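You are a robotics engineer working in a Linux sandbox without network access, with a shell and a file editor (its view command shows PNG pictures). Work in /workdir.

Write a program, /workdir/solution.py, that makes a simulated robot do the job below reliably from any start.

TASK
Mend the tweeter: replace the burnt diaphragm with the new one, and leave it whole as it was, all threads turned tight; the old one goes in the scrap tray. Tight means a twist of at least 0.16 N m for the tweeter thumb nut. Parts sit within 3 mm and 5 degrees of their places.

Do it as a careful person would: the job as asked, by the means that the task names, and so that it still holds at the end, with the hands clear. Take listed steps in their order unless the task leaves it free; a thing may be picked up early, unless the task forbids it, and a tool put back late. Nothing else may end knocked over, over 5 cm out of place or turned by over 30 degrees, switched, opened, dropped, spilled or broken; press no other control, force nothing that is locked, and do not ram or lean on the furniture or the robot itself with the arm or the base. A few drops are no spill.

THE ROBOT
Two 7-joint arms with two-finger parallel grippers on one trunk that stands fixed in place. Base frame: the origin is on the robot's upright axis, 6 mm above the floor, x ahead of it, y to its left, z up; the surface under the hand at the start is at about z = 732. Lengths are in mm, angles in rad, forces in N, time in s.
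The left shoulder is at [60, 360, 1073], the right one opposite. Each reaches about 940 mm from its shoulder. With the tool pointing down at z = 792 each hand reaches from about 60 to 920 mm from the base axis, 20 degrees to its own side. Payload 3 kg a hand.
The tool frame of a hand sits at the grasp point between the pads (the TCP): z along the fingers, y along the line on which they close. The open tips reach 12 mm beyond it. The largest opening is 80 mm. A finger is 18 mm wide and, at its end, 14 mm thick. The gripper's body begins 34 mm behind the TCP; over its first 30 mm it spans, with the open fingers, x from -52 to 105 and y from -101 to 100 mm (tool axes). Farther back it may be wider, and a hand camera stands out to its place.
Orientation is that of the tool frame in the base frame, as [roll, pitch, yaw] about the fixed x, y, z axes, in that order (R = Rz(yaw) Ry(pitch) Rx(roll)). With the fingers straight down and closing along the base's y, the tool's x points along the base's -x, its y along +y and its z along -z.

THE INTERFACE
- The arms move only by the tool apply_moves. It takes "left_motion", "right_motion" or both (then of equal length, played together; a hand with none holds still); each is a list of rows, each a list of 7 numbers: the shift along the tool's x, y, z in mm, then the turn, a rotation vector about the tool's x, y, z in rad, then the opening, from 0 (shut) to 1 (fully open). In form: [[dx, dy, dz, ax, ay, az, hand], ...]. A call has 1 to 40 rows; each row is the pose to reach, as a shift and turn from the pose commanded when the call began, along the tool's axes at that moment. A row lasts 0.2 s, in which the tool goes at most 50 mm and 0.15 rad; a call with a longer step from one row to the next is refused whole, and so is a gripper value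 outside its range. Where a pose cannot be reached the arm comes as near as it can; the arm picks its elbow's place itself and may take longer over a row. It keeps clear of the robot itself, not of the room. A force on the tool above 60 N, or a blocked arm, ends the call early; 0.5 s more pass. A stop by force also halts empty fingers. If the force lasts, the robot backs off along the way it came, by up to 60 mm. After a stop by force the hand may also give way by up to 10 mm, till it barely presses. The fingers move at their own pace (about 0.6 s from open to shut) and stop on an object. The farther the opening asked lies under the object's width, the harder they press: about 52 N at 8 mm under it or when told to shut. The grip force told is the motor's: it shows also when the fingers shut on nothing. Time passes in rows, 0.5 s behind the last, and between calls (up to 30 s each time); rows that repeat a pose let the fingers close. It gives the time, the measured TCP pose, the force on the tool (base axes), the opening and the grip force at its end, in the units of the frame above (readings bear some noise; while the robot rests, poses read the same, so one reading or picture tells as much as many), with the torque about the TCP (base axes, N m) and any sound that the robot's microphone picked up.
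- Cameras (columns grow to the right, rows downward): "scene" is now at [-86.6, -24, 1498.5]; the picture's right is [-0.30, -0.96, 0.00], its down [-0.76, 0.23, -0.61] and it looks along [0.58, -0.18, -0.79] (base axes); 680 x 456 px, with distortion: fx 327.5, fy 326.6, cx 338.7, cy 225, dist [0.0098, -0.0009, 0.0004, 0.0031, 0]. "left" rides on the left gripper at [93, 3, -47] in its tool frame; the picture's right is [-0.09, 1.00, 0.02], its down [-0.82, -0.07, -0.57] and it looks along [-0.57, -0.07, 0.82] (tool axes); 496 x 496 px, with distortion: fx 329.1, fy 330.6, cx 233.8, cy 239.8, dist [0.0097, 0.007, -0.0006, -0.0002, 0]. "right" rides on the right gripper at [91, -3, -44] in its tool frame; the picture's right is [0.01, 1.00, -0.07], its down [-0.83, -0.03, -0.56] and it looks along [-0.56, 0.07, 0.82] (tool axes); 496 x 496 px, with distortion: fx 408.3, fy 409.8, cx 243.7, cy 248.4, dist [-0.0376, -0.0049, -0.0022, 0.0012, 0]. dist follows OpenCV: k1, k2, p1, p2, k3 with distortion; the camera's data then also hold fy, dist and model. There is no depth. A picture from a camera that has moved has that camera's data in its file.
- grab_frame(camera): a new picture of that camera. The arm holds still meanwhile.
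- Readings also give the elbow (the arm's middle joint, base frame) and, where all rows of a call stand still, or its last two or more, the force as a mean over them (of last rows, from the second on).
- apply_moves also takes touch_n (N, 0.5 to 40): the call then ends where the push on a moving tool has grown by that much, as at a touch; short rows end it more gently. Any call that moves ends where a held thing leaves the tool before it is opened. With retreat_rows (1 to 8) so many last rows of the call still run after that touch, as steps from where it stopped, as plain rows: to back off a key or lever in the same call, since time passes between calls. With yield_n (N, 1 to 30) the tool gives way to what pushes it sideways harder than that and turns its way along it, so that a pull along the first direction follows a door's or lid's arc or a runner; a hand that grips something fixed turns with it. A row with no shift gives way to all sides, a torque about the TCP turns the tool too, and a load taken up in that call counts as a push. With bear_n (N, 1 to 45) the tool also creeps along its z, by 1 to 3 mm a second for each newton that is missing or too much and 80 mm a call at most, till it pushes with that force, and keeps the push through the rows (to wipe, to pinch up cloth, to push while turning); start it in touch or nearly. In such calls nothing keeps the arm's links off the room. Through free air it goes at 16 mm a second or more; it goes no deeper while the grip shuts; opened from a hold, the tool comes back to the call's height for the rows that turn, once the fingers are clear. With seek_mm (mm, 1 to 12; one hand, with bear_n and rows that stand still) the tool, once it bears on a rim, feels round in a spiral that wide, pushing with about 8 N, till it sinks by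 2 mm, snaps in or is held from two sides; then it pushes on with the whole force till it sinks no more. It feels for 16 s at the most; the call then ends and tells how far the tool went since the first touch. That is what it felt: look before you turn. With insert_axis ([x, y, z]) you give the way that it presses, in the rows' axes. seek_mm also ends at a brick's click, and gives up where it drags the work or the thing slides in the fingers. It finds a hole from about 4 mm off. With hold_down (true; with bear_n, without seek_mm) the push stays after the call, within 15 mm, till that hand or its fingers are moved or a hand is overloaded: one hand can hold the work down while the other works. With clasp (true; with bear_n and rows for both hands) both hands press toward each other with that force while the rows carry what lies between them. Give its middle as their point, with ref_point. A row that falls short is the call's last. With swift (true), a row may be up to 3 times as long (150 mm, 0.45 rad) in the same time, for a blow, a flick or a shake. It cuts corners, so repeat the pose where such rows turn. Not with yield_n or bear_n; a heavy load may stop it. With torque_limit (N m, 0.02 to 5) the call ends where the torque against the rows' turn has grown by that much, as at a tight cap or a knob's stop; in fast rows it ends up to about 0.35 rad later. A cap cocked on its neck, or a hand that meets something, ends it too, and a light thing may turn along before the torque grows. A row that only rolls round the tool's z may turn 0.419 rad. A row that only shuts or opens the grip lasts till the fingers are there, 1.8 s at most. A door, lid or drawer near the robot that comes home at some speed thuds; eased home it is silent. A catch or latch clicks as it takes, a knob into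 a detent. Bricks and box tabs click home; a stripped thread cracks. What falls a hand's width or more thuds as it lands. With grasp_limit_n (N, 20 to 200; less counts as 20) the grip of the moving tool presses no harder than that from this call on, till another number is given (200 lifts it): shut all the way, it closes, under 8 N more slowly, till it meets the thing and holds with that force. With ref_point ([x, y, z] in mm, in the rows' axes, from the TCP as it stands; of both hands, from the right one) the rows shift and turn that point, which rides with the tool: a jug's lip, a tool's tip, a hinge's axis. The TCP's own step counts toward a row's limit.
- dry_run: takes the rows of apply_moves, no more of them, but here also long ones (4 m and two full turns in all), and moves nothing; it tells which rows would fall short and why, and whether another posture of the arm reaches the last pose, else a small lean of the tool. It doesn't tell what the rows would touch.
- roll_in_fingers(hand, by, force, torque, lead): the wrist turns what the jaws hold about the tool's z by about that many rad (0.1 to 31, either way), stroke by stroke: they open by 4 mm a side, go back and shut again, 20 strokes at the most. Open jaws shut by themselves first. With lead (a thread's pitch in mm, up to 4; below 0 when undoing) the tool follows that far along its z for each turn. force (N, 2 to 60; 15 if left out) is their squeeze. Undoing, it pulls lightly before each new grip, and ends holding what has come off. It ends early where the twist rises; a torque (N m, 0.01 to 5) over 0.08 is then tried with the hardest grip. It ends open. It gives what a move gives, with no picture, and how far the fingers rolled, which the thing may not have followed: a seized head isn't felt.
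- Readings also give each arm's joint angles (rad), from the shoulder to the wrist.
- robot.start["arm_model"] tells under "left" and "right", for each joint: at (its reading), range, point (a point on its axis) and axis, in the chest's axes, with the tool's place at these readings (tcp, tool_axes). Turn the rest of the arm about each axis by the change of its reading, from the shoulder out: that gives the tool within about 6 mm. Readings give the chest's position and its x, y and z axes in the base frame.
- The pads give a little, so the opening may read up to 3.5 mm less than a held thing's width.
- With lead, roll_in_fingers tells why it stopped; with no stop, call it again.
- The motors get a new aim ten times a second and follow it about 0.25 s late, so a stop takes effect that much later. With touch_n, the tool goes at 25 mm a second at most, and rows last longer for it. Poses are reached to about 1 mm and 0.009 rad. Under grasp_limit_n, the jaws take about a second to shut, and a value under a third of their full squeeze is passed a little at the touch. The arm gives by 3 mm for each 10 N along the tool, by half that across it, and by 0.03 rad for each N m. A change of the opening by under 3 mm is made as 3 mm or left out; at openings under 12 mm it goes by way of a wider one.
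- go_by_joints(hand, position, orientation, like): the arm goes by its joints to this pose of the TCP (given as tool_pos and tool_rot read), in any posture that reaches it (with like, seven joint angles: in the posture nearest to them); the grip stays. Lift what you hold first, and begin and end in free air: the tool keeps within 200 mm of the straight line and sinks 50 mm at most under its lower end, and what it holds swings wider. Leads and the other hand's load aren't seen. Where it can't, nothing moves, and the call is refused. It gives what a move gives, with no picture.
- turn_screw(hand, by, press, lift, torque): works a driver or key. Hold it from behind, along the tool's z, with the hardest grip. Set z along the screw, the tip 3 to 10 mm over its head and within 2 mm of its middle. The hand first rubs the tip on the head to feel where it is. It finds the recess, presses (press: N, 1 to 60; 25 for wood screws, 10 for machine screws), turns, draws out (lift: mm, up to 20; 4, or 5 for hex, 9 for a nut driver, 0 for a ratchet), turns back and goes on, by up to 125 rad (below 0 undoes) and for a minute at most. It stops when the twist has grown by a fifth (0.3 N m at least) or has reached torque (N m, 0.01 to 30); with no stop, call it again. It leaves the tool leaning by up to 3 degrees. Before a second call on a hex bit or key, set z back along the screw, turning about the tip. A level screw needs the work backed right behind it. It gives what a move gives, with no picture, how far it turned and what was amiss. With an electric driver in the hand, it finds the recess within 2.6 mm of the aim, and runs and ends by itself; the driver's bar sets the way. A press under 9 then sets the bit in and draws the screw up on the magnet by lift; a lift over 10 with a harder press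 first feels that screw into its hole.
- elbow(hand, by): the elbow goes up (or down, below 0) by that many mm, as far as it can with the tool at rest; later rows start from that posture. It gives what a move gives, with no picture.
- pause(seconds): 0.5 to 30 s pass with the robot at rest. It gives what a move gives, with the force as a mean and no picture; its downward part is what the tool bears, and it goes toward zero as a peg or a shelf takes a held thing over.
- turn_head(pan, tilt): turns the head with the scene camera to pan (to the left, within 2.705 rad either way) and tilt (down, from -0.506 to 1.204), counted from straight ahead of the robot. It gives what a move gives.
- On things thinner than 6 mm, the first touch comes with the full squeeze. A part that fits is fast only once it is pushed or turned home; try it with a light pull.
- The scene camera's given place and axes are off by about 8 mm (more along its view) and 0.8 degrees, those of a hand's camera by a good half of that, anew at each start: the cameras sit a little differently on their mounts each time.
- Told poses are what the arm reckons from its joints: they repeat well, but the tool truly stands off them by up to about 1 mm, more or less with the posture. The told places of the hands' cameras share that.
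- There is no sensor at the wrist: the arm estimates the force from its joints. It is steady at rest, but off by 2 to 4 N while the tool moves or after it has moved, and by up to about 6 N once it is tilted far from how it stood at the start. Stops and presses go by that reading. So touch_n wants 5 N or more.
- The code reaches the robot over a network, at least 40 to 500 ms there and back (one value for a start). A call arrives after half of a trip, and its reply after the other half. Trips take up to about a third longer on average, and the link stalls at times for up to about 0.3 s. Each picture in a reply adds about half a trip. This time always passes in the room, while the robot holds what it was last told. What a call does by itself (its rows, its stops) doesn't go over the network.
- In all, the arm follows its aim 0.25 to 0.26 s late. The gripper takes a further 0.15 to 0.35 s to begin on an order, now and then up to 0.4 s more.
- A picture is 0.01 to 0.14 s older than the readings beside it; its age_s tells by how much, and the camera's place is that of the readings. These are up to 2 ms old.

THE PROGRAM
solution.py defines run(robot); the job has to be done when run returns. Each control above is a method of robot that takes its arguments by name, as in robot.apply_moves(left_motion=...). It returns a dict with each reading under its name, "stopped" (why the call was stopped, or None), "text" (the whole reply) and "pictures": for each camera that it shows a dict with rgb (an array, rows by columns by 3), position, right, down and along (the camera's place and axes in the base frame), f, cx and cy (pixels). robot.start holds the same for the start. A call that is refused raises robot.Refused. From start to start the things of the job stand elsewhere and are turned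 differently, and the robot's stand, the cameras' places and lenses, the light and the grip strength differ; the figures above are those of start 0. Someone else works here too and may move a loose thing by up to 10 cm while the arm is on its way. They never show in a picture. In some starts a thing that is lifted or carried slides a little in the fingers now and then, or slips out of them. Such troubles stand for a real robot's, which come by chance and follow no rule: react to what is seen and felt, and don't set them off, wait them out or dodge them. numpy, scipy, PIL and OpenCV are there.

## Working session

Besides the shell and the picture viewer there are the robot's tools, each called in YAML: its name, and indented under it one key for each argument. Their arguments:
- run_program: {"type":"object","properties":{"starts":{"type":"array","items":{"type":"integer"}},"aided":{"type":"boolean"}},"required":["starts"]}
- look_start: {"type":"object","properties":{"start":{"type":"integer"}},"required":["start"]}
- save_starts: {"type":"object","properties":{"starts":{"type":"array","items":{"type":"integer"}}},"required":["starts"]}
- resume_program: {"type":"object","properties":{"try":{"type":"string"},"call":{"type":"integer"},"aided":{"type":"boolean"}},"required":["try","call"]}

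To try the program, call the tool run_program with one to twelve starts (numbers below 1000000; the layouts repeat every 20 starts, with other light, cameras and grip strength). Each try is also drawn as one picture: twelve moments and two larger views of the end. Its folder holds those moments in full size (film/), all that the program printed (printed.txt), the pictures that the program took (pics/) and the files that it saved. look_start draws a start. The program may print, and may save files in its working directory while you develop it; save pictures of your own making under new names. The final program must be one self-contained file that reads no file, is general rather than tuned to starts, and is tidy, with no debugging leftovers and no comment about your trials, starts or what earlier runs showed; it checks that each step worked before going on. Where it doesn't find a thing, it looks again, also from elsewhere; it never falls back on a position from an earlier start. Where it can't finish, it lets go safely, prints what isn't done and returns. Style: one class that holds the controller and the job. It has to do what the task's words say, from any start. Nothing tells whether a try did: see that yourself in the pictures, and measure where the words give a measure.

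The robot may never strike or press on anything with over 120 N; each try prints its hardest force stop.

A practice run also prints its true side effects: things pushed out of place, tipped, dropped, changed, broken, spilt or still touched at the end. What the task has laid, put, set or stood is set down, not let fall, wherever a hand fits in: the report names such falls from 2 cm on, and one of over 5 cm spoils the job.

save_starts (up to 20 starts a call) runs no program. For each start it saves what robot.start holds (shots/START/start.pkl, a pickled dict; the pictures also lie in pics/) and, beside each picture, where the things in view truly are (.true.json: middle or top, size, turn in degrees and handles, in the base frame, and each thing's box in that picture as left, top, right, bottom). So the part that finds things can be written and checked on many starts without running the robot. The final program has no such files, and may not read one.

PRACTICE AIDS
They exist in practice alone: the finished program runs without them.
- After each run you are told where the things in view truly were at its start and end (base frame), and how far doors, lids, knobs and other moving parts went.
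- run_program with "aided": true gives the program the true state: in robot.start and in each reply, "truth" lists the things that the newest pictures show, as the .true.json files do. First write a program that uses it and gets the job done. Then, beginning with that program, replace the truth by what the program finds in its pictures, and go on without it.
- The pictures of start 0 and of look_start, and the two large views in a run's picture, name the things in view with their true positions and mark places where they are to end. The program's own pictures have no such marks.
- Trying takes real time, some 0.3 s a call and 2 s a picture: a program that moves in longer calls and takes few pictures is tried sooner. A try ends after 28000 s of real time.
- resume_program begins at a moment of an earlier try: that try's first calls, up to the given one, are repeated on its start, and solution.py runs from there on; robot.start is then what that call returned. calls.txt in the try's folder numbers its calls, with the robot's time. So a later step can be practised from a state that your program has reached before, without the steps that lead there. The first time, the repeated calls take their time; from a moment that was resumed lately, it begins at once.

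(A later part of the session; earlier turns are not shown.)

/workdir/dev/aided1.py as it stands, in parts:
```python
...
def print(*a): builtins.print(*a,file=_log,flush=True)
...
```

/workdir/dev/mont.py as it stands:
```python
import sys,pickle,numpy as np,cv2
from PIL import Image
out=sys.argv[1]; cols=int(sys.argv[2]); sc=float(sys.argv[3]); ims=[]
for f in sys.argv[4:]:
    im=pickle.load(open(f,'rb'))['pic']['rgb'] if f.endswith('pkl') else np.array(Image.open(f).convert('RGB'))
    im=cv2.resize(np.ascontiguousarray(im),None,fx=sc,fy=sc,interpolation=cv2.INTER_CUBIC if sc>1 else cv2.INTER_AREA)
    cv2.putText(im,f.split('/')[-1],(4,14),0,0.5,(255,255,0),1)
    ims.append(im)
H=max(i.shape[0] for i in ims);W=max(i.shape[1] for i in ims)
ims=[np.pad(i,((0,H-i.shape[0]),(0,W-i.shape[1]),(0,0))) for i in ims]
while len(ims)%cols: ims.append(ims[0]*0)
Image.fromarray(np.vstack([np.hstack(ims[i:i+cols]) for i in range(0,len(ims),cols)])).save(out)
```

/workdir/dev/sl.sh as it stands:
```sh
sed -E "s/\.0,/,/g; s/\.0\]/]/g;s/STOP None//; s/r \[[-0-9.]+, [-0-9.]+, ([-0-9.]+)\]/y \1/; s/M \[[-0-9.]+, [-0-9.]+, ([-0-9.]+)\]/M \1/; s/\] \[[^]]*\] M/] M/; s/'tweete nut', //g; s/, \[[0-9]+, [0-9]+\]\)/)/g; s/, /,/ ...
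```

run_program:
  starts: [41,42,47,48,49,50,51,53,55,56,57,59]
  aided: true

```text
start 41: the program ran to its end; ended at 94 s after 70 calls; force stops 0; side effects: none; picture: runs/009_start41/film.png
truly, at the start (base frame, mm): horn tweeter magnet middle [575.0, 2.0, 765.0], turned -21.0 degrees; throat cover middle [575.0, 2.0, 794.0], turned -21.0 degrees; new diaphragm middle [433.0, -252.0, 746.0], turned -179.0 degrees; tweeter thumb nut middle [536.0, 17.0, 792.0], turned -21.0 degrees; tweeter thumb nut middle [615.0, -13.0, 792.0], turned -21.0 degrees; scrap top [639.0, -273.0, 742.0], turned 68.0 degrees; level meter middle [695.0, 175.0, 765.0], turned -82.0 degrees; yellow plug middle [556.0, 192.0, 745.0], turned -61.0 degrees; yellow plug middle [556.0, 249.0, 745.0], turned -97.0 degrees; green plug middle [553.0, 325.0, 745.0], turned -93.0 degrees; yellow patch lead middle [466.0, 212.0, 741.0]; dummy load middle [698.0, 391.0, 765.0], turned -91.0 degrees; green plug middle [552.0, 380.0, 745.0], turned -95.0 degrees; green patch lead middle [459.0, 358.0, 741.0]; orange plug middle [539.0, 411.0, 746.0], turned -90.0 degrees; scrap tray middle [639.0, -273.0, 750.0], turned 68.0 degrees
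truly, at the end (base frame, mm): horn tweeter magnet middle [562.0, -20.0, 765.0], turned -58.0 degrees; throat cover middle [562.0, -20.0, 794.0], turned -58.0 degrees; new diaphragm middle [433.0, -252.0, 746.0], turned -179.0 degrees; tweeter thumb nut middle [539.0, 16.0, 792.0], turned -77.0 degrees; tweeter thumb nut middle [584.0, -56.0, 792.0], turned -58.0 degrees; scrap top [639.0, -273.0, 742.0], turned 68.0 degrees; scrap tray middle [639.0, -273.0, 750.0], turned 68.0 degrees; green patch lead middle [459.0, 358.0, 741.0]; yellow patch lead middle [466.0, 212.0, 741.0]; orange plug middle [539.0, 411.0, 746.0], turned -90.0 degrees; green plug middle [553.0, 325.0, 745.0], turned -93.0 degrees; green plug middle [552.0, 380.0, 745.0], turned -95.0 degrees; yellow plug middle [556.0, 249.0, 745.0], turned -97.0 degrees; yellow plug middle [556.0, 192.0, 745.0], turned -61.0 degrees; leaflet middle [851.0, -175.0, 876.0], turned -82.0 degrees; blue plug middle [540.0, 555.0, 746.0], turned -120.0 degrees

start 42: the program ran to its end; ended at 99 s after 70 calls; force stops 0; side effects: none; picture: runs/009_start42/film.png
truly, at the start (base frame, mm): horn tweeter magnet middle [421.0, -80.0, 770.0], turned -41.0 degrees; throat cover middle [421.0, -80.0, 803.0], turned -41.0 degrees; new diaphragm middle [420.0, -264.0, 748.0], turned 72.0 degrees; tweeter thumb nut middle [384.0, -49.0, 801.0], turned -41.0 degrees; tweeter thumb nut middle [457.0, -112.0, 801.0], turned -41.0 degrees; burnt diaphragm middle [421.0, -80.0, 787.0], turned -41.0 degrees; scrap top [557.0, -255.0, 743.0], turned -130.0 degrees; yellow plug middle [457.0, 273.0, 746.0], turned -156.0 degrees; scrap tray middle [557.0, -255.0, 750.0], turned -130.0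 degrees; level meter middle [613.0, 261.0, 766.0], turned -77.0 degrees; yellow plug middle [496.0, 318.0, 747.0], turned -142.0 degrees; leaflet middle [774.0, -47.0, 867.0], turned -79.0 degrees; green patch lead middle [425.0, 344.0, 743.0]
truly, at the end (base frame, mm): horn tweeter magnet middle [420.0, -81.0, 770.0], turned -42.0 degrees; throat cover middle [420.0, -81.0, 803.0], turned -42.0 degrees; new diaphragm middle [421.0, -264.0, 748.0], turned 73.0 degrees; tweeter thumb nut middle [384.0, -49.0, 801.0], turned -64.0 degrees; tweeter thumb nut middle [455.0, -114.0, 801.0], turned -42.0 degrees; burnt diaphragm middle [420.0, -81.0, 787.0], turned -42.0 degrees; scrap top [557.0, -255.0, 743.0], turned -130.0 degrees; scrap tray middle [557.0, -255.0, 750.0], turned -130.0 degrees; yellow patch lead middle [413.0, 361.0, 746.0]; green patch lead middle [425.0, 344.0, 743.0]; yellow plug middle [457.0, 273.0, 746.0], turned -156.0 degrees; yellow plug middle [496.0, 318.0, 747.0], turned -142.0 degrees; green plug middle [490.0, 404.0, 746.0], turned -48.0 degrees; green plug middle [505.0, 399.0, 746.0], turned -47.0 degrees; orange plug middle [432.0, 463.0, 747.0], turned -67.0 degrees; level meter middle [613.0, 261.0, 766.0], turned -77.0 degrees

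start 47: the program ran to its end; ended at 104 s after 70 calls; force stops 0; side effects: none; picture: runs/009_start47/film.png
truly, at the start (base frame, mm): horn tweeter magnet middle [523.0, -145.0, 771.0], turned -123.0 degrees; throat cover middle [523.0, -145.0, 800.0], turned -123.0 degrees; new diaphragm middle [687.0, -74.0, 752.0], turned 129.0 degrees; tweeter thumb nut middle [546.0, -109.0, 798.0], turned -123.0 degrees; tweeter thumb nut middle [500.0, -180.0, 798.0], turned 51.0 degrees; scrap top [708.0, -277.0, 748.0], turned -145.0 degrees; yellow plug middle [618.0, 161.0, 751.0], turned -77.0 degrees; yellow plug middle [588.0, 185.0, 751.0], turned -40.0 degrees; level meter middle [777.0, 151.0, 771.0], turned -68.0 degrees; green plug middle [617.0, 244.0, 751.0], turned -89.0 degrees; yellow patch lead middle [524.0, 134.0, 748.0]; green plug middle [624.0, 271.0, 751.0], turned -102.0 degrees; green patch lead middle [529.0, 269.0, 748.0]; dummy load middle [735.0, 338.0, 771.0], turned -89.0 degrees; orange plug middle [580.0, 370.0, 752.0], turned -66.0 degrees; scrap tray middle [708.0, -277.0, 755.0], turned -145.0 degrees
truly, at the end (base frame, mm): horn tweeter magnet middle [523.0, -144.0, 771.0], turned -123.0 degrees; throat cover middle [523.0, -144.0, 800.0], turned -123.0 degrees; new diaphragm middle [686.0, -74.0, 752.0], turned 128.0 degrees; tweeter thumb nut middle [546.0, -109.0, 798.0], turned -147.0 degrees; tweeter thumb nut middle [500.0, -180.0, 798.0], turned 51.0 degrees; scrap top [708.0, -277.0, 748.0], turned -145.0 degrees; scrap tray middle [708.0, -277.0, 755.0], turned -145.0 degrees; level meter middle [777.0, 151.0, 771.0], turned -68.0 degrees; yellow plug middle [618.0, 161.0, 751.0],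 turned -77.0 degrees; leaflet middle [947.0, -197.0, 886.0], turned -83.0 degrees; yellow patch lead middle [524.0, 134.0, 748.0]; yellow plug middle [588.0, 185.0, 751.0], turned -40.0 degrees; green plug middle [617.0, 244.0, 751.0], turned -89.0 degrees; green plug middle [624.0, 271.0, 751.0], turned -102.0 degrees; green patch lead middle [529.0, 269.0, 748.0]; orange plug middle [580.0, 370.0, 752.0], turned -66.0 degrees

start 48: the program ran to its end; ended at 98 s after 70 calls; force stops 0; side effects: none; picture: runs/009_start48/film.png
truly, at the start (base frame, mm): horn tweeter magnet middle [654.0, 18.0, 771.0], turned -72.0 degrees; throat cover middle [654.0, 18.0, 802.0], turned -72.0 degrees; new diaphragm middle [455.0, -117.0, 750.0], turned -149.0 degrees; tweeter thumb nut middle [640.0, 61.0, 801.0], turned 71.0 degrees; tweeter thumb nut middle [668.0, -26.0, 800.0], turned -72.0 degrees; scrap top [638.0, -161.0, 746.0], turned 175.0 degrees; scrap tray middle [638.0, -161.0, 753.0], turned 175.0 degrees; yellow plug middle [573.0, 249.0, 749.0], turned -87.0 degrees; yellow patch lead middle [469.0, 262.0, 745.0]; yellow plug middle [550.0, 285.0, 749.0], turned -100.0 degrees; green plug middle [557.0, 319.0, 749.0], turned -96.0 degrees; green patch lead middle [457.0, 351.0, 745.0]; level meter middle [749.0, 235.0, 770.0], turned -90.0 degrees; green plug middle [545.0, 391.0, 749.0], turned -86.0 degrees; leaflet middle [861.0, -152.0, 885.0], turned -89.0 degrees; orange plug middle [568.0, 444.0, 750.0], turned -93.0 degrees
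truly, at the end (base frame, mm): horn tweeter magnet middle [658.0, 19.0, 771.0], turned -77.0 degrees; throat cover middle [658.0, 19.0, 802.0], turned -77.0 degrees; new diaphragm middle [456.0, -116.0, 750.0], turned -149.0 degrees; tweeter thumb nut middle [648.0, 64.0, 801.0], turned 66.0 degrees; tweeter thumb nut middle [668.0, -25.0, 800.0], turned -97.0 degrees; scrap top [638.0, -161.0, 746.0], turned 175.0 degrees; scrap tray middle [638.0, -161.0, 753.0], turned 175.0 degrees; green patch lead middle [457.0, 351.0, 745.0]; yellow patch lead middle [469.0, 262.0, 745.0]; yellow plug middle [550.0, 285.0, 749.0], turned -100.0 degrees; green plug middle [557.0, 319.0, 749.0], turned -96.0 degrees; green plug middle [545.0, 391.0, 749.0], turned -86.0 degrees; yellow plug middle [573.0, 249.0, 749.0], turned -87.0 degrees; leaflet middle [861.0, -152.0, 885.0], turned -89.0 degrees; orange plug middle [568.0, 444.0, 750.0], turned -93.0 degrees

start 49: the program ran to its end; ended at 104 s after 70 calls; force stops 0; side effects: none; picture: runs/009_start49/film.png
truly, at the start (base frame, mm): horn tweeter magnet middle [428.0, -190.0, 759.0], turned -84.0 degrees; throat cover middle [428.0, -190.0, 790.0], turned -84.0 degrees; new diaphragm middle [521.0, -19.0, 738.0], turned -40.0 degrees; tweeter thumb nut middle [423.0, -145.0, 788.0], turned -84.0 degrees; tweeter thumb nut middle [433.0, -235.0, 789.0], turned -143.0 degrees; scrap top [579.0, -180.0, 734.0], turned 110.0 degrees; scrap tray middle [579.0, -180.0, 742.0], turned 110.0 degrees; leaflet middle [811.0, -132.0, 869.0], turned -88.0 degrees; yellow plug middle [422.0, 249.0, 737.0], turned -152.0 degrees; level meter middle [636.0, 280.0, 757.0], turned -77.0 degrees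; yellow plug middle [510.0, 302.0, 737.0], turned -128.0 degrees; green plug middle [460.0, 322.0, 737.0], turned -100.0 degrees
truly, at the end (base frame, mm): horn tweeter magnet middle [425.0, -191.0, 759.0], turned -87.0 degrees; throat cover middle [425.0, -191.0, 790.0], turned -87.0 degrees; new diaphragm middle [520.0, -19.0, 738.0], turned -40.0 degrees; tweeter thumb nut middle [423.0, -145.0, 788.0], turned -110.0 degrees; tweeter thumb nut middle [428.0, -236.0, 789.0], turned -146.0 degrees; scrap top [579.0, -180.0, 734.0], turned 110.0 degrees; scrap tray middle [579.0, -180.0, 742.0], turned 110.0 degrees; yellow plug middle [422.0, 249.0, 737.0], turned -152.0 degrees; leaflet middle [811.0, -132.0, 869.0], turned -88.0 degrees; level meter middle [636.0, 280.0, 757.0], turned -77.0 degrees; yellow plug middle [510.0, 302.0, 737.0], turned -128.0 degrees; green plug middle [460.0, 322.0, 737.0], turned -100.0 degrees; yellow patch lead middle [402.0, 339.0, 735.0]; green patch lead middle [359.0, 357.0, 733.0]; green plug middle [441.0, 390.0, 737.0], turned -86.0 degrees; orange plug middle [431.0, 460.0, 738.0], turned -61.0 degrees

start 50: the program ran to its end; ended at 114 s after 70 calls; force stops 0; side effects: none; picture: runs/009_start50/film.png
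truly, at the start (base frame, mm): horn tweeter magnet middle [695.0, -64.0, 771.0], turned -113.0 degrees; throat cover middle [695.0, -64.0, 804.0], turned -113.0 degrees; new diaphragm middle [568.0, -108.0, 750.0], turned -10.0 degrees; tweeter thumb nut middle [714.0, -21.0, 802.0], turned 113.0 degrees; tweeter thumb nut middle [676.0, -108.0, 802.0], turned -113.0 degrees; scrap top [548.0, -376.0, 746.0], turned 116.0 degrees; yellow plug middle [614.0, 182.0, 749.0], turned -101.0 degrees; yellow patch lead middle [514.0, 226.0, 745.0]; yellow plug middle [601.0, 258.0, 749.0], turned -93.0 degrees; scrap tray middle [548.0, -376.0, 753.0], turned 116.0 degrees; green patch lead middle [568.0, 342.0, 745.0]; green plug middle [662.0, 312.0, 749.0], turned -91.0 degrees; level meter middle [801.0, 196.0, 770.0], turned -134.0 degrees; green plug middle [663.0, 368.0, 749.0], turned -91.0 degrees; orange plug middle [608.0, 427.0, 750.0], turned -78.0 degrees; dummy load middle [783.0, 401.0, 770.0], turned -91.0 degrees
truly, at the end (base frame, mm): horn tweeter magnet middle [714.0, -73.0, 771.0], turned -139.0 degrees; throat cover middle [714.0, -73.0, 804.0], turned -139.0 degrees; new diaphragm middle [568.0, -108.0, 750.0], turned -10.0 degrees; tweeter thumb nut middle [749.0, -42.0, 802.0], turned 87.0 degrees; tweeter thumb nut middle [678.0, -104.0, 802.0], turned -165.0 degrees; scrap top [548.0, -376.0, 746.0], turned 116.0 degrees; scrap tray middle [548.0, -376.0, 753.0], turned 116.0 degrees; yellow plug middle [614.0, 182.0, 749.0], turned -101.0 degrees; yellow patch lead middle [514.0, 226.0, 745.0]; yellow plug middle [601.0, 258.0, 749.0], turned -93.0 degrees; leaflet middle [958.0, -108.0, 882.0], turned -88.0 degrees; level meter middle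 [801.0, 196.0, 770.0], turned -134.0 degrees; green patch lead middle [568.0, 342.0, 745.0]; orange plug middle [608.0, 427.0, 750.0], turned -78.0 degrees; green plug middle [662.0, 312.0, 749.0], turned -91.0 degrees; green plug middle [663.0, 368.0, 749.0], turned -91.0 degrees

start 51: the program ran to its end; ended at 91 s after 70 calls; force stops 0; side effects: none; picture: runs/009_start51/film.png
truly, at the start (base frame, mm): horn tweeter magnet middle [572.0, -91.0, 775.0], turned -107.0 degrees; throat cover middle [572.0, -91.0, 807.0], turned -107.0 degrees; new diaphragm middle [452.0, -388.0, 755.0], turned -163.0 degrees; tweeter thumb nut middle [585.0, -47.0, 805.0], turned -107.0 degrees; tweeter thumb nut middle [559.0, -135.0, 805.0], turned -107.0 degrees; burnt diaphragm middle [572.0, -91.0, 791.0], turned -107.0 degrees; scrap top [638.0, -284.0, 751.0], turned -85.0 degrees; yellow plug middle [600.0, 105.0, 753.0], turned -112.0 degrees; level meter middle [695.0, 133.0, 773.0], turned -108.0 degrees; yellow patch lead middle [509.0, 171.0, 750.0]; yellow plug middle [598.0, 218.0, 753.0], turned -95.0 degrees; scrap tray middle [638.0, -284.0, 757.0], turned -85.0 degrees; green plug middle [589.0, 293.0, 753.0], turned -59.0 degrees; green patch lead middle [485.0, 280.0, 750.0]; green plug middle [553.0, 326.0, 753.0], turned -90.0 degrees; dummy load middle [680.0, 343.0, 773.0], turned -87.0 degrees
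truly, at the end (base frame, mm): horn tweeter magnet middle [542.0, -64.0, 775.0], turned -160.0 degrees; throat cover middle [542.0, -64.0, 807.0], turned -160.0 degrees; new diaphragm middle [452.0, -387.0, 755.0], turned -163.0 degrees; tweeter thumb nut middle [585.0, -49.0, 805.0], turned -179.0 degrees; tweeter thumb nut middle [500.0, -80.0, 805.0], turned -160.0 degrees; burnt diaphragm middle [543.0, -65.0, 791.0], turned -160.0 degrees; scrap top [638.0, -284.0, 751.0], turned -85.0 degrees; scrap tray middle [638.0, -284.0, 757.0], turned -85.0 degrees; green patch lead middle [485.0, 280.0, 750.0]; orange plug middle [530.0, 381.0, 754.0], turned -53.0 degrees; green plug middle [553.0, 326.0, 753.0], turned -90.0 degrees; blue plug middle [515.0, 486.0, 754.0], turned -86.0 degrees; green plug middle [589.0, 293.0, 753.0], turned -59.0 degrees; yellow patch lead middle [509.0, 171.0, 750.0]; yellow plug middle [598.0, 218.0, 753.0], turned -95.0 degrees; leaflet middle [864.0, -274.0, 889.0], turned -101.0 degrees

start 53: the program ran to its end; ended at 96 s after 70 calls; force stops 0; side effects: none; picture: runs/009_start53/film.png
truly, at the start (base frame, mm): horn tweeter magnet middle [539.0, -63.0, 759.0], turned -107.0 degrees; throat cover middle [539.0, -63.0, 788.0], turned -107.0 degrees; new diaphragm middle [586.0, -425.0, 740.0], turned 174.0 degrees; tweeter thumb nut middle [551.0, -22.0, 786.0], turned -107.0 degrees; tweeter thumb nut middle [527.0, -104.0, 786.0], turned -107.0 degrees; scrap top [689.0, -193.0, 736.0], turned -105.0 degrees; level meter middle [729.0, 169.0, 758.0], turned -107.0 degrees; yellow plug middle [616.0, 148.0, 739.0], turned -89.0 degrees; yellow plug middle [601.0, 235.0, 739.0], turned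 -81.0 degrees; yellow patch lead middle [517.0, 181.0, 735.0]; green plug middle [605.0, 281.0, 739.0], turned -91.0 degrees; green plug middle [606.0, 337.0, 739.0], turned -91.0 degrees; green patch lead middle [514.0, 311.0, 735.0]; dummy load middle [729.0, 370.0, 758.0], turned -91.0 degrees; orange plug middle [567.0, 399.0, 740.0], turned -65.0 degrees; scrap tray middle [689.0, -193.0, 743.0], turned -105.0 degrees
truly, at the end (base frame, mm): horn tweeter magnet middle [523.0, -56.0, 759.0], turned -132.0 degrees; throat cover middle [523.0, -56.0, 788.0], turned -132.0 degrees; new diaphragm middle [587.0, -425.0, 740.0], turned 174.0 degrees; tweeter thumb nut middle [551.0, -25.0, 786.0], turned -159.0 degrees; tweeter thumb nut middle [495.0, -88.0, 786.0], turned -132.0 degrees; scrap top [689.0, -193.0, 736.0], turned -105.0 degrees; scrap tray middle [689.0, -193.0, 743.0], turned -105.0 degrees; green patch lead middle [514.0, 311.0, 735.0]; orange plug middle [567.0, 399.0, 740.0], turned -65.0 degrees; leaflet middle [934.0, -208.0, 865.0], turned -88.0 degrees; yellow patch lead middle [517.0, 181.0, 735.0]; green plug middle [606.0, 337.0, 739.0], turned -91.0 degrees; green plug middle [605.0, 281.0, 739.0], turned -91.0 degrees; yellow plug middle [601.0, 235.0, 739.0], turned -81.0 degrees

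start 55: the program ran to its end; ended at 122 s after 70 calls; force stops 0; side effects: none; picture: runs/009_start55/film.png
truly, at the start (base frame, mm): horn tweeter magnet middle [652.0, -3.0, 760.0], turned -138.0 degrees; throat cover middle [652.0, -3.0, 793.0], turned -138.0 degrees; new diaphragm middle [630.0, -410.0, 739.0], turned -156.0 degrees; tweeter thumb nut middle [687.0, 28.0, 791.0], turned -138.0 degrees; tweeter thumb nut middle [617.0, -35.0, 792.0], turned -9.0 degrees; scrap top [730.0, -258.0, 735.0], turned -130.0 degrees; yellow plug middle [659.0, 191.0, 737.0], turned -142.0 degrees; yellow patch lead middle [604.0, 286.0, 736.0]; green patch lead middle [571.0, 295.0, 734.0]; green plug middle [657.0, 287.0, 737.0], turned -58.0 degrees; scrap tray middle [730.0, -258.0, 742.0], turned -130.0 degrees; yellow plug middle [703.0, 288.0, 737.0], turned -122.0 degrees; level meter middle [793.0, 196.0, 757.0], turned -108.0 degrees; green plug middle [657.0, 362.0, 737.0], turned -63.0 degrees; orange plug middle [634.0, 422.0, 738.0], turned -112.0 degrees; dummy load middle [782.0, 383.0, 757.0], turned -88.0 degrees
truly, at the end (base frame, mm): horn tweeter magnet middle [649.0, -1.0, 760.0], turned -142.0 degrees; throat cover middle [649.0, -1.0, 793.0], turned -142.0 degrees; new diaphragm middle [630.0, -409.0, 739.0], turned -152.0 degrees; tweeter thumb nut middle [686.0, 28.0, 791.0], turned -164.0 degrees; tweeter thumb nut middle [612.0, -31.0, 792.0], turned -13.0 degrees; scrap top [730.0, -258.0, 735.0], turned -130.0 degrees; scrap tray middle [730.0, -258.0, 742.0], turned -130.0 degrees; green patch lead middle [571.0, 295.0, 734.0]; yellow patch lead middle [604.0, 286.0, 736.0]; orange plug middle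 [634.0, 422.0, 738.0], turned -112.0 degrees; green plug middle [657.0, 362.0, 737.0], turned -63.0 degrees; green plug middle [657.0, 287.0, 737.0], turned -58.0 degrees

start 56: the program ran to its end; ended at 95 s after 70 calls; force stops 0; side effects: none; picture: runs/009_start56/film.png
truly, at the start (base frame, mm): horn tweeter magnet middle [685.0, -34.0, 766.0], turned -130.0 degrees; throat cover middle [685.0, -35.0, 798.0], turned -130.0 degrees; new diaphragm middle [556.0, -245.0, 745.0], turned 14.0 degrees; tweeter thumb nut middle [715.0, 1.0, 797.0], turned -39.0 degrees; tweeter thumb nut middle [655.0, -70.0, 796.0], turned -130.0 degrees; scrap top [676.0, -356.0, 741.0], turned -143.0 degrees; yellow patch lead middle [630.0, 170.0, 740.0]; scrap tray middle [676.0, -356.0, 748.0], turned -143.0 degrees; yellow plug middle [724.0, 125.0, 744.0], turned -101.0 degrees; yellow plug middle [722.0, 198.0, 744.0], turned -92.0 degrees; green plug middle [707.0, 261.0, 744.0], turned -99.0 degrees; green patch lead middle [606.0, 305.0, 740.0]; level meter middle [837.0, 160.0, 764.0], turned -78.0 degrees; green plug middle [684.0, 372.0, 744.0], turned -73.0 degrees; leaflet middle [909.0, -224.0, 877.0], turned -91.0 degrees; dummy load middle [810.0, 357.0, 764.0], turned -93.0 degrees
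truly, at the end (base frame, mm): horn tweeter magnet middle [688.0, -35.0, 766.0], turned -134.0 degrees; throat cover middle [688.0, -35.0, 798.0], turned -134.0 degrees; new diaphragm middle [556.0, -245.0, 745.0], turned 14.0 degrees; tweeter thumb nut middle [720.0, -1.0, 797.0], turned -43.0 degrees; tweeter thumb nut middle [656.0, -68.0, 796.0], turned -151.0 degrees; scrap tray middle [676.0, -356.0, 748.0], turned -143.0 degrees; leaflet middle [909.0, -224.0, 877.0], turned -91.0 degrees; green patch lead middle [606.0, 305.0, 740.0]; yellow plug middle [724.0, 125.0, 744.0], turned -101.0 degrees; yellow patch lead middle [630.0, 170.0, 740.0]; orange plug middle [656.0, 432.0, 745.0], turned -145.0 degrees

start 57: the program ran to its end; ended at 91 s after 70 calls; force stops 0; side effects: none; picture: runs/009_start57/film.png
truly, at the start (base frame, mm): horn tweeter magnet middle [731.0, -113.0, 761.0], turned -74.0 degrees; throat cover middle [731.0, -113.0, 790.0], turned -74.0 degrees; new diaphragm middle [541.0, -164.0, 742.0], turned 70.0 degrees; tweeter thumb nut middle [719.0, -73.0, 788.0], turned -74.0 degrees; tweeter thumb nut middle [742.0, -153.0, 790.0], turned -107.0 degrees; scrap top [552.0, -311.0, 739.0], turned 97.0 degrees; yellow plug middle [584.0, 187.0, 742.0], turned -72.0 degrees; yellow patch lead middle [489.0, 178.0, 738.0]; yellow plug middle [573.0, 222.0, 742.0], turned -71.0 degrees; scrap tray middle [552.0, -311.0, 745.0], turned 97.0 degrees; level meter middle [719.0, 209.0, 762.0], turned -98.0 degrees; green patch lead middle [484.0, 315.0, 738.0]; green plug middle [573.0, 332.0, 742.0], turned -46.0 degrees; green plug middle [559.0, 381.0, 742.0], turned -66.0 degrees; dummy load middle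 [683.0, 401.0, 762.0], turned -84.0 degrees; orange plug middle [564.0, 441.0, 743.0], turned -87.0 degrees
truly, at the end (base frame, mm): horn tweeter magnet middle [730.0, -113.0, 761.0], turned -74.0 degrees; throat cover middle [730.0, -113.0, 790.0], turned -74.0 degrees; new diaphragm middle [542.0, -164.0, 742.0], turned 70.0 degrees; tweeter thumb nut middle [719.0, -73.0, 788.0], turned -104.0 degrees; tweeter thumb nut middle [742.0, -153.0, 790.0], turned -107.0 degrees; scrap top [552.0, -311.0, 739.0], turned 97.0 degrees; scrap tray middle [552.0, -311.0, 745.0], turned 97.0 degrees; yellow patch lead middle [489.0, 178.0, 738.0]; yellow plug middle [584.0, 187.0, 742.0], turned -72.0 degrees; green patch lead middle [484.0, 315.0, 738.0]; leaflet middle [933.0, -133.0, 860.0], turned -86.0 degrees; green plug middle [559.0, 381.0, 742.0], turned -66.0 degrees; green plug middle [573.0, 332.0, 742.0], turned -46.0 degrees; yellow plug middle [573.0, 222.0, 742.0], turned -71.0 degrees; orange plug middle [564.0, 441.0, 743.0], turned -87.0 degrees; level meter middle [719.0, 209.0, 762.0], turned -98.0 degrees

start 59: the program ran to its end; ended at 89 s after 70 calls; force stops 1, the hardest at 60 N; side effects: none; picture: runs/009_start59/film.png
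truly, at the start (base frame, mm): horn tweeter magnet middle [662.0, 71.0, 768.0], turned -122.0 degrees; throat cover middle [662.0, 71.0, 799.0], turned -122.0 degrees; new diaphragm middle [674.0, -85.0, 748.0], turned -134.0 degrees; tweeter thumb nut middle [686.0, 109.0, 798.0], turned -75.0 degrees; tweeter thumb nut middle [639.0, 33.0, 797.0], turned -122.0 degrees; scrap top [511.0, -49.0, 745.0], turned 18.0 degrees; level meter middle [730.0, 299.0, 766.0], turned -113.0 degrees; yellow plug middle [549.0, 266.0, 747.0], turned -112.0 degrees; yellow plug middle [559.0, 332.0, 747.0], turned -113.0 degrees; green plug middle [607.0, 379.0, 747.0], turned -77.0 degrees; yellow patch lead middle [467.0, 329.0, 745.0]; green patch lead middle [505.0, 380.0, 744.0]; green plug middle [579.0, 435.0, 747.0], turned -75.0 degrees; dummy load middle [679.0, 493.0, 766.0], turned -84.0 degrees; scrap tray middle [511.0, -49.0, 752.0], turned 18.0 degrees; orange plug middle [544.0, 534.0, 748.0], turned -59.0 degrees
truly, at the end (base frame, mm): horn tweeter magnet middle [662.0, 71.0, 768.0], turned -122.0 degrees; throat cover middle [662.0, 71.0, 799.0], turned -122.0 degrees; new diaphragm middle [674.0, -86.0, 748.0], turned -134.0 degrees; tweeter thumb nut middle [686.0, 108.0, 798.0], turned -75.0 degrees; tweeter thumb nut middle [639.0, 33.0, 797.0], turned -137.0 degrees; scrap top [511.0, -49.0, 745.0], turned 18.0 degrees; scrap tray middle [511.0, -49.0, 752.0], turned 18.0 degrees; leaflet middle [915.0, 2.0, 865.0], turned -94.0 degrees; yellow patch lead middle [467.0, 329.0, 745.0]; green patch lead middle [505.0, 380.0, 744.0]; yellow plug middle [549.0, 266.0, 747.0], turned -112.0 degrees; yellow plug middle [559.0, 332.0, 747.0], turned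 -113.0 degrees; level meter middle [730.0, 299.0, 766.0], turned -113.0 degrees; green plug middle [579.0, 435.0, 747.0], turned -75.0 degrees; green plug middle [607.0, 379.0, 747.0], turned -77.0 degrees; orange plug middle [544.0, 534.0, 748.0], turned -59.0 degrees
```

```bash
cd /workdir; for r in runs/009_*; do echo $r; grep "^S\|STOP [a-z]" $r/log.txt | sh dev/sl.sh | cut -c1-200; done
```

```text
runs/009_start41
S 20N nut -12.0 mag -1.0 [0.07,0.08,0.03] [-0.01,-0.01] diff 0.07 grip 17.9 Fz 0.4 
S full nut -17.0 mag -6.0 [0.04,-0.05,-0.14] [-0.07,-0.07] diff 0.02 grip 54.9 Fz 0.6 
S full nut -18.0 mag -17.0 [0.07,-0.1,0.02] [-0.01,-0.01] diff 0.01 grip 54.8 Fz 1.4 
S down nut -18.0 mag -27.0 [0.29,0.15,0.02] [-0.03,-0.04] diff 0.19 grip 54.7 Fz 5.9 
S down nut -19.0 mag -37.0 [0.3,0.2,0.03] [-0.01,-0.01] diff 0.19 grip 55.2 Fz 6.8 
runs/009_start42
S 20N nut -5.0 mag 0.0 [-0.05,-0.09,-0.1] [-0.07,-0.05] diff -0.02 grip 16.3 Fz 0.3 
S full nut -17.0 mag 0.0 [0.5,0.41,0.37] [0.15,0.17] diff 0.27 grip 55.3 Fz 1.2 
S full nut -22.0 mag -1.0 [0.43,0.45,0.42] [0.16,0.17] diff 0.27 grip 55.5 Fz -0.3 
S down nut -21.0 mag -2.0 [0.15,0.11,0.05] [0.01,0.03] diff 0.08 grip 55.7 Fz 5.9 
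S down nut -22.0 mag -1.0 [0.51,0.26,0.27] [0.03,0.06] diff 0.3 grip 55.4 Fz 8.6 
runs/009_start47
S 20N nut -12.0 mag 0.0 [0.1,0.04,0] [0.02,0.02] diff 0.03 grip 20.3 Fz 1.7 
S full nut -19.0 mag 0.0 [0.32,-0.01,0.15] [-0.05,-0.07] diff 0.21 grip 33.2 Fz 1.5 
S full nut -23.0 mag 0.0 [0.23,0.04,0.01] [-0.08,-0.09] diff 0.18 grip 33.2 Fz 1.9 
S down nut -23.0 mag 0.0 [0.1,0.08,0.07] [-0.07,-0.11] diff 0.17 grip 33.2 Fz 8.5 
S down nut -24.0 mag 0.0 [0.35,0.15,0.04] [0.01,0.04] diff 0.16 grip 32.9 Fz 5.9 
runs/009_start48
S 20N nut -5.0 mag 0.0 [0.07,0.06,0.14] [0.11,0.09] diff -0.01 grip 15.5 Fz -0.1 
S full nut -15.0 mag -1.0 [0.46,0.37,0.17] [0.09,0.09] diff 0.24 grip 52.8 Fz -0.8 
S full nut -19.0 mag -6.0 [0.5,0.46,0.36] [0.13,0.14] diff 0.3 grip 53.1 Fz 0.4 
S down nut -19.0 mag -6.0 [0.28,0.26,0.27] [0.13,0.11] diff 0.15 grip 52.7 Fz 6.9 
S down nut -20.0 mag -5.0 [0.39,0.25,0.16] [0.02,0.04] diff 0.24 grip 52.5 Fz 3.9 
runs/009_start49
S 20N nut -10.0 mag 1.0 [0.12,0.03,0.08] [0.12,0.12] diff -0.04 grip 18.5 Fz 2.4 
S full nut -19.0 mag 0.0 [0.43,0.32,0.25] [0.12,0.12] diff 0.21 grip 38.9 Fz 1.0 
S full nut -23.0 mag -3.0 [0.45,0.27,0.25] [0.05,0.04] diff 0.28 grip 38.8 Fz -0.2 
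S down nut -23.0 mag -3.0 [0.31,0.25,0.16] [0.05,0.04] diff 0.2 grip 39.1 Fz 8.3 
S down nut -23.0 mag -3.0 [0.43,0.37,0.28] [0.11,0.1] diff 0.26 grip 38.9 Fz 6.6 
runs/009_start50
S 20N nut -11.0 mag -1.0 [0.16,0.08,0] [0.01,0] diff 0.08 grip 21.4 Fz 0.6 
S full nut -19.0 mag -2.0 [0.33,0.27,0.01] [-0.04,-0.05] diff 0.25 grip 51.8 Fz -1.7 
S full nut -23.0 mag -7.0 [0.39,0.16,0.13] [-0.07,-0.08] diff 0.3 grip 52.0 Fz 2.1 
S down nut -25.0 mag -16.0 [0,-0.02,0.16] [-0.19,-0.18] diff 0.23 grip 52.2 Fz 3.0 
S down nut -26.0 mag -26.0 [0.35,0.1,-0.14] [-0.19,-0.19] diff 0.29 grip 52.0 Fz 7.8 
runs/009_start51
S 20N nut -16.0 mag -11.0 [-0.09,-0.01,-0.18] [-0.21,-0.22] diff 0.12 grip 19.5 Fz 0.0 
S full nut -17.0 mag -22.0 [0.02,0.06,0.08] [-0.09,-0.09] diff 0.14 grip 49.7 Fz 2.3 
S full nut -17.0 mag -33.0 [-0.09,0.19,0.04] [-0.02,-0.03] diff 0.07 grip 50.1 Fz 1.6 
S down nut -18.0 mag -43.0 [0.02,0.07,0.01] [-0.11,-0.11] diff 0.14 grip 49.5 Fz 7.1 
S down nut -19.0 mag -53.0 [0.17,0.04,0.09] [-0.11,-0.11] diff 0.21 grip 50.2 Fz 8.0 
runs/009_start53
S 20N nut -17.0 mag 0.0 [0.51,0.47,0.36] [0.2,0.22] diff 0.24 grip 19.0 Fz 0.3 
S full nut -23.0 mag -1.0 [0.47,0.22,0.25] [0.12,0.12] diff 0.19 grip 37.0 Fz 0.9 
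S full nut -25.0 mag -8.0 [0.32,0.18,0.27] [0.03,0.03] diff 0.23 grip 36.4 Fz -0.2 
S down nut -26.0 mag -18.0 [0.52,0.32,0.24] [0.03,0.03] diff 0.33 grip 37.1 Fz 8.3 
S down nut -27.0 mag -25.0 [0.54,0.4,0.29] [0.14,0.14] diff 0.27 grip 37.3 Fz 6.8 
runs/009_start55
S 20N nut -13.0 mag 0.0 [0.07,0.12,0.06] [-0.04,-0.05] diff 0.13 grip 19.6 Fz 2.0 
S full nut -19.0 mag 0.0 [0.5,0.38,0.25] [0.13,0.13] diff 0.25 grip 35.3 Fz 0.5 
S full nut -21.0 mag -5.0 [0.39,0.28,0.23] [0.05,0.05] diff 0.25 grip 34.8 Fz -0.6 
S down nut -21.0 mag -5.0 [0.32,0.23,0.21] [0.07,0.08] diff 0.18 grip 35.1 Fz 3.3 
S down nut -22.0 mag -4.0 [0.21,-0.03,0.11] [-0.11,-0.11] diff 0.21 grip 34.4 Fz 5.1 
runs/009_start56
S 20N nut -4.0 mag 0.0 [0.24,0.2,0.19] [0.14,0.15] diff 0.06 grip 17.6 Fz 0.8 
S full nut -15.0 mag 0.0 [0.4,0.08,0.18] [0.09,0.09] diff 0.13 grip 46.7 Fz 0.9 
S full nut -15.0 mag -2.0 [0.32,0.26,0.2] [0.06,0.07] diff 0.2 grip 47.1 Fz -0.2 
S down nut -15.0 mag -1.0 [0.21,0.12,0.14] [0.03,0.03] diff 0.13 grip 46.5 Fz 3.7 
S down nut -17.0 mag -4.0 [0.37,0.37,0.21] [0.06,0.05] diff 0.26 grip 47.1 Fz 3.7 
runs/009_start57
S 20N nut -8.0 mag 0.0 [0.04,0.07,0.07] [0.11,0.11] diff -0.05 grip 16.3 Fz 1.9 
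S full nut -19.0 mag 0.0 [0.25,0.06,-0.09] [-0.09,-0.08] diff 0.16 grip 58.0 Fz 1.1 
S full nut -29.0 mag 0.0 [0.27,0.21,0.01] [-0.15,-0.15] diff 0.31 grip 58.2 Fz 1.3 
S down nut -30.0 mag 0.0 [0.32,0.18,0.14] [0.01,0.02] diff 0.2 grip 57.5 Fz 6.6 
S down nut -30.0 mag 0.0 [0.17,0.07,-0.01] [0.05,0.02] diff 0.04 grip 57.2 Fz 6.2 
runs/009_start59
at t 25.4 p [645.3,34.2,824.2] y -1.457 F [0.2,1.2,1.5] M 0.12 gap 29.2 0.0 STOP stopped in row 2 (right hand): the force on the tool changed by as much as was asked; the commanded pose now lies on th
S 20N nut -3.0 mag 0.0 [-0.03,-0.04,-0.01] [-0.06,-0.06] diff 0.03 grip 33.8 Fz 1.1 
S full nut -3.0 mag 0.0 [-0.03,-0.03,-0.02] [-0.08,-0.07] diff 0.05 grip 33.6 Fz 0.9 
S full nut -3.0 mag 0.0 [0.15,0.15,0.15] [0.1,0.11] diff 0.04 grip 34.2 Fz -0.1 
S down nut -14.0 mag 0.0 [0.03,0.01,-0.01] [0.12,0.12] diff -0.11 grip 34.3 Fz 18.5 
S down nut -15.0 mag 0.0 [0.19,0.18,0.16] [0.09,0.1] diff 0.08 grip 33.0 Fz 23.4 
```

```bash
cd /workdir; head -12 runs/009_start59/log.txt | cut -c1-330; grep -h "^look" runs/009_start57/log.txt | cut -c1-200; for r in runs/009_*; do grep -A1 "^grip\|^up\|^carry" $r/log.txt | grep TRUE | sh dev/sl.sh | sed "s/TRUE \[('new diragm',//" | tr '\n' ' '; echo; done; python3 dev/mont.py pics/a.png 4 0.7 runs/009_start59/film/*[0-3]*.png 2>&1 | head -3; ls runs/009_start59/film;  python3 dev/mont.py pics/b.png 6 0.6 runs/009_start*/x_tw0.pkl runs/009_start*/x_new.pkl
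```

```text
look t 9.0 p [597.7, 69.4, 1036.6] r [3.133, -0.093, 3.129] F [0.4, 1.2, 0.1]  M [-0.12, -0.19, 0.14] gap 80.0 0.1 STOP None
     ['stops so far: 1, the hardest at 60 N']
look t 10.8 p [648.5, 69.6, 920.8] r [3.135, 0.0, 3.129] F [1.0, 0.2, -1.4]  M [-0.06, -0.06, 0.11] gap 80.0 0.1 STOP None
     ['stops so far: 1, the hardest at 60 N']
look t 12.7 p [619.1, 97.5, 899.6] r [3.122, 0.403, 2.622] F [1.6, 1.3, -1.7]  M [-0.27, 0.01, -0.01] gap 80.0 0.0 STOP None
     ['stops so far: 1, the hardest at 60 N']
look t 15.2 p [679.7, 74.7, 914.1] r [3.138, -0.229, -2.771] F [0.7, 0.9, -0.3]  M [-0.06, -0.15, 0.15] gap 80.0 0.1 STOP None
     ['stops so far: 1, the hardest at 60 N']
look t 18.0 p [667.3, 54.7, 913.0] r [-3.116, 0.011, -1.574] F [1.2, 1.7, -1.1]  M [-0.29, -0.09, -0.11] gap 80.0 0.1 STOP None
     ['stops so far: 1, the hardest at 60 N']
look t 20.4 p [684.7, 58.7, 922.2] r [-3.12, -0.014, -0.569] F [0.3, 0.3, 0.8]  M [-0.09, 0.03, -0.07] gap 80.0 0.0 STOP None
     ['stops so far: 1, the hardest at 60 N']
look t 8.5 p [659.6, -113.2, 1023.6] r [-3.14, -0.098, 3.138] F [-2.8, -0.8, -0.7]  M [0.06, -0.29, 0.11] gap 80.0 0.1 STOP None
look t 10.9 p [710.0, -112.4, 908.4] r [3.14, -0.001, -3.138] F [0.5, -0.7, 1.1]  M [0.01, 0.0, 0.05] gap 80.0 0.1 STOP None
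look t 12.8 p [680.2, -85.5, 885.3] r [-3.138, 0.4, 2.646] F [0.7, 1.8, 1.6]  M [-0.01, 0.07, 0.08] gap 80.0 0.1 STOP None
look t 15.4 p [742.7, -108.2, 900.3] r [3.138, -0.253, -2.743] F [0.8, -0.1, 0.1]  M [0.14, 0.08, -0.09] gap 80.0 0.1 STOP None
look t 18.0 p [731.3, -128.6, 899.6] r [3.138, -0.004, -1.54] F [-0.7, 2.7, 1.3]  M [0.0, -0.17, 0.12] gap 80.0 0.1 STOP None
look t 20.4 p [749.2, -123.3, 907.6] r [3.138, -0.002, -0.534] F [-0.9, 1.9, -0.3]  M [-0.17, -0.14, -0.06] gap 80.0 0.1 STOP None
 [433,-253,746],-179,0)]  [433,-253,830],-179,0)]  [434,-252,860],-179,0)]  [433,-252,830],-179,0)] 
 [420,-264,748],72,0)]  [421,-264,830],73,0)]  [420,-263,860],73,0)]  [421,-263,830],73,0)] 
 [687,-74,752],128,0)]  [687,-75,836],128,0)]  [686,-74,866],128,0)]  [687,-74,836],128,0)] 
 [455,-118,750],-149,0)]  [456,-117,834],-149,0)]  [456,-116,864],-149,0)]  [456,-116,834],-149,0)] 
 [521,-19,738],-40,0)]  [520,-19,822],-40,0)]  [521,-19,852],-40,0)]  [521,-19,822],-40,0)] 
 [568,-108,750],-10,0)]  [567,-108,834],-10,0)]  [568,-108,864],-10,0)]  [568,-108,834],-10,0)] 
 [452,-387,755],-163,0)]  [451,-387,839],-163,0)]  [451,-388,868],-163,0)]  [452,-388,839],-163,0)] 
 [586,-425,740],174,0)]  [586,-425,824],174,0)]  [586,-424,854],174,0)]  [586,-424,824],174,0)] 
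 [630,-409,739],-156,0)]  [630,-409,823],-156,0)]  [629,-410,853],-152,0)]  [630,-409,823],-152,0)] 
 [556,-245,745],14,0)]  [556,-245,829],14,0)]  [556,-245,858],14,0)]  [555,-245,828],14,0)] 
 [541,-165,742],70,0)]  [541,-165,827],70,0)]  [541,-164,855],70,0)]  [542,-164,826],70,0)] 

00_0s.png
01_6s.png
02_11s.png
03_25s.png
04_31s.png
05_44s.png
06_49s.png
07_60s.png
08_66s.png
09_76s.png
10_81s.png
11_89s.png
```

View /workdir/pics/b.png

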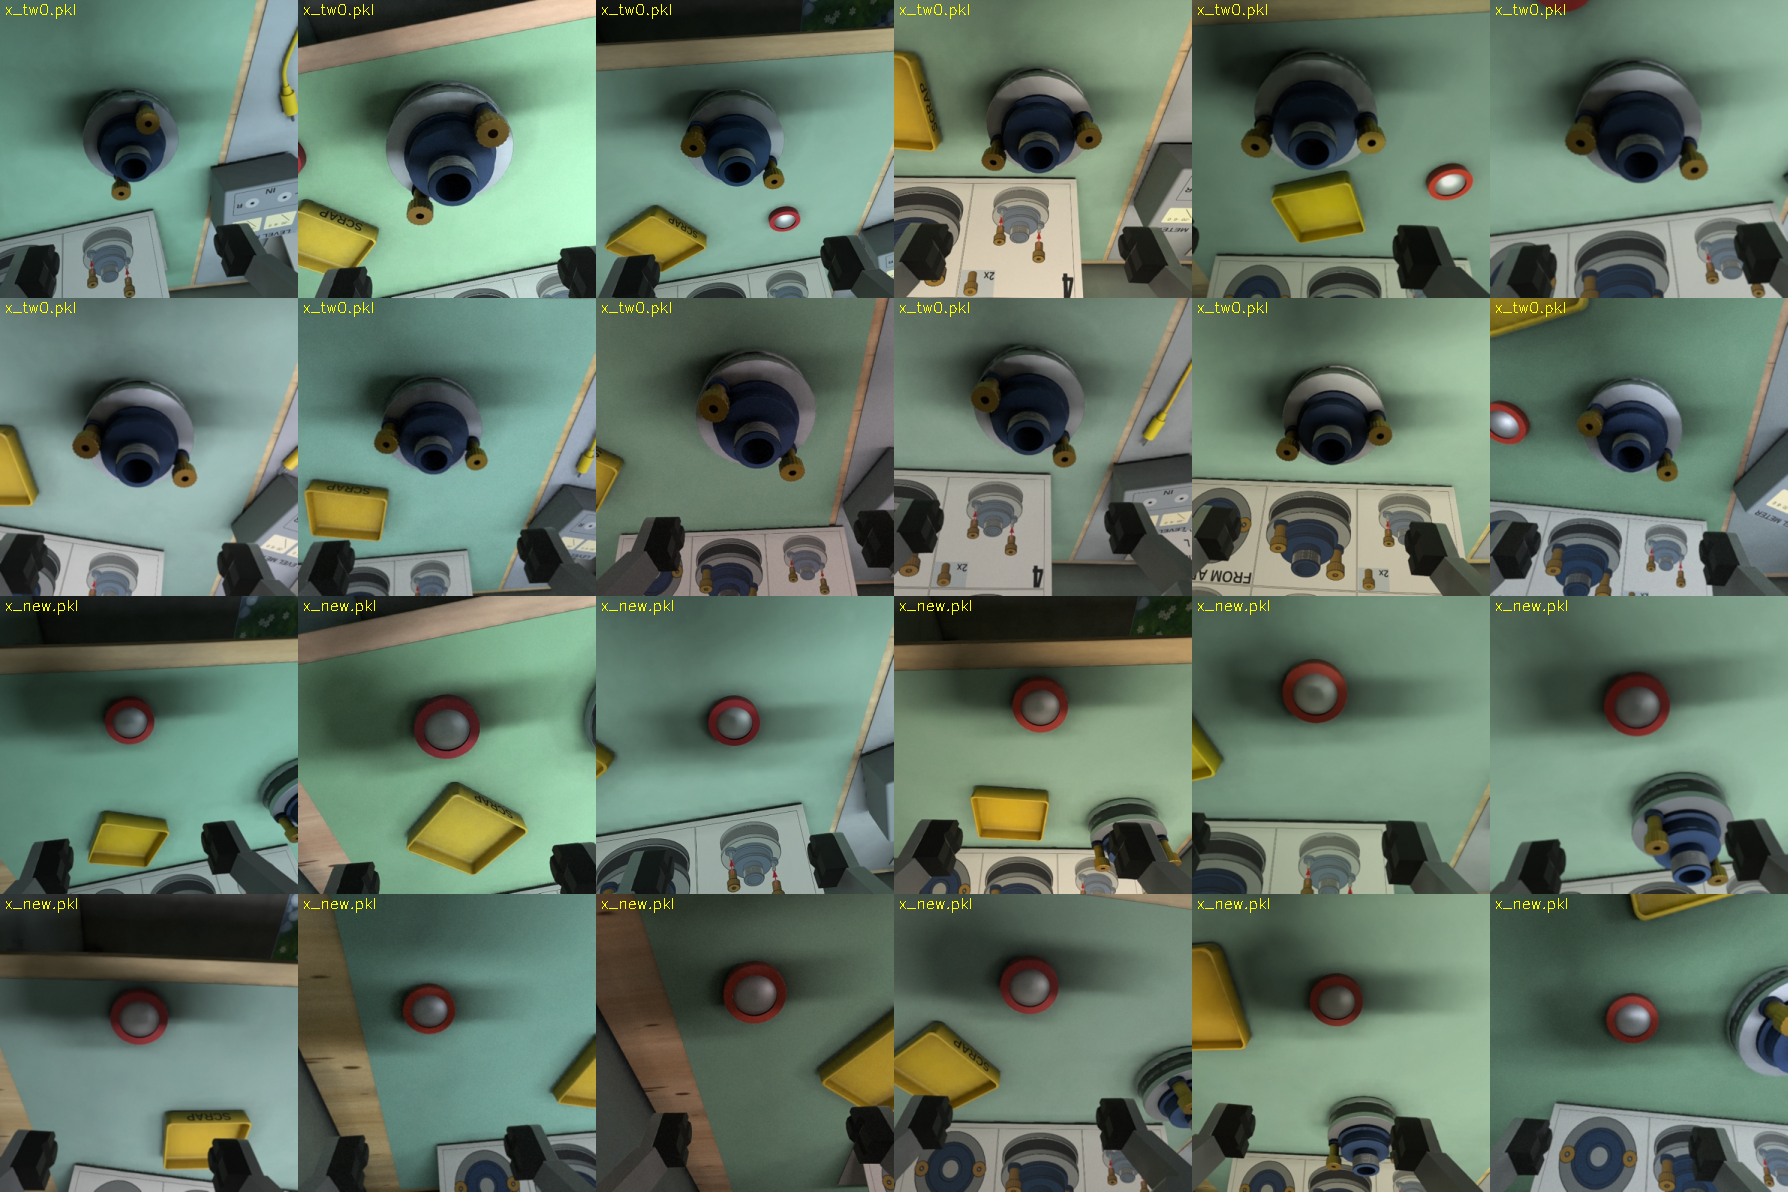

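```bash
cd /workdir; head -5 runs/009_start59/calls.txt; python3 - <<'EOF'
import pickle
d=pickle.load(open('runs/009_start59/x_scene.pkl','rb'))['read']; print(d['text'])
EOF
python3 dev/mont.py pics/a.png 3 0.9 runs/009_start59/film/00_0s.png runs/009_start{59,41,48,51,53,55,56,57}/x_scene.pkl
```

```text
1 2.7 s apply_moves
2 5.4 s apply_moves
3 5.5 s grab_frame
4 9.0 s apply_moves
5 9.1 s grab_frame
time_s: 5.4
left_tool_pos: [401.0, 329.7, 1100.1]
left_tool_rot: [-3.141, 0.0, -3.141]
left_contact_force: [0.7, -0.5, 1.0]
left_moment: [0.07, -0.14, 0.02]
left_finger_gap: 80.0
left_gripper_force: 0.0
left_joint angles: [0.073, -0.675, 0.014, 2.621, 0.009, 1.196, 0.08]
left_elbow: [-73.1, 369.1, 1371.2]
right_tool_pos: [387.8, -403.0, 1115.4]
right_tool_rot: [-3.121, -0.012, -3.077]
right_contact_force: [2.0, 6.5, -1.2]
right_moment: [-0.42, -0.03, 0.28]
right_finger_gap: 80.0
right_gripper_force: 0.2
right_joint angles: [-0.031, -0.721, -0.073, 2.608, -0.073, 1.264, -0.129]
right_elbow: [-86.9, -361.0, 1365.0]
right joints allow a turn about the tool's z of: [3.316, -4.538]
chest position: [-0.0, 0.3, 1073.1]
chest axes: [[1.0, -0.0001, -0.0001], [0.0001, 1.0, -0.0001], [0.0001, 0.0001, 1.0]]
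head pan, tilt: [0.063, 0.84]
stops so far: 1, the hardest at 60 N
stopped in row 8 (right hand): the force on the tool passed its limit at 60 N (the readings are from after the stop); the commanded pose is now the measured one
```

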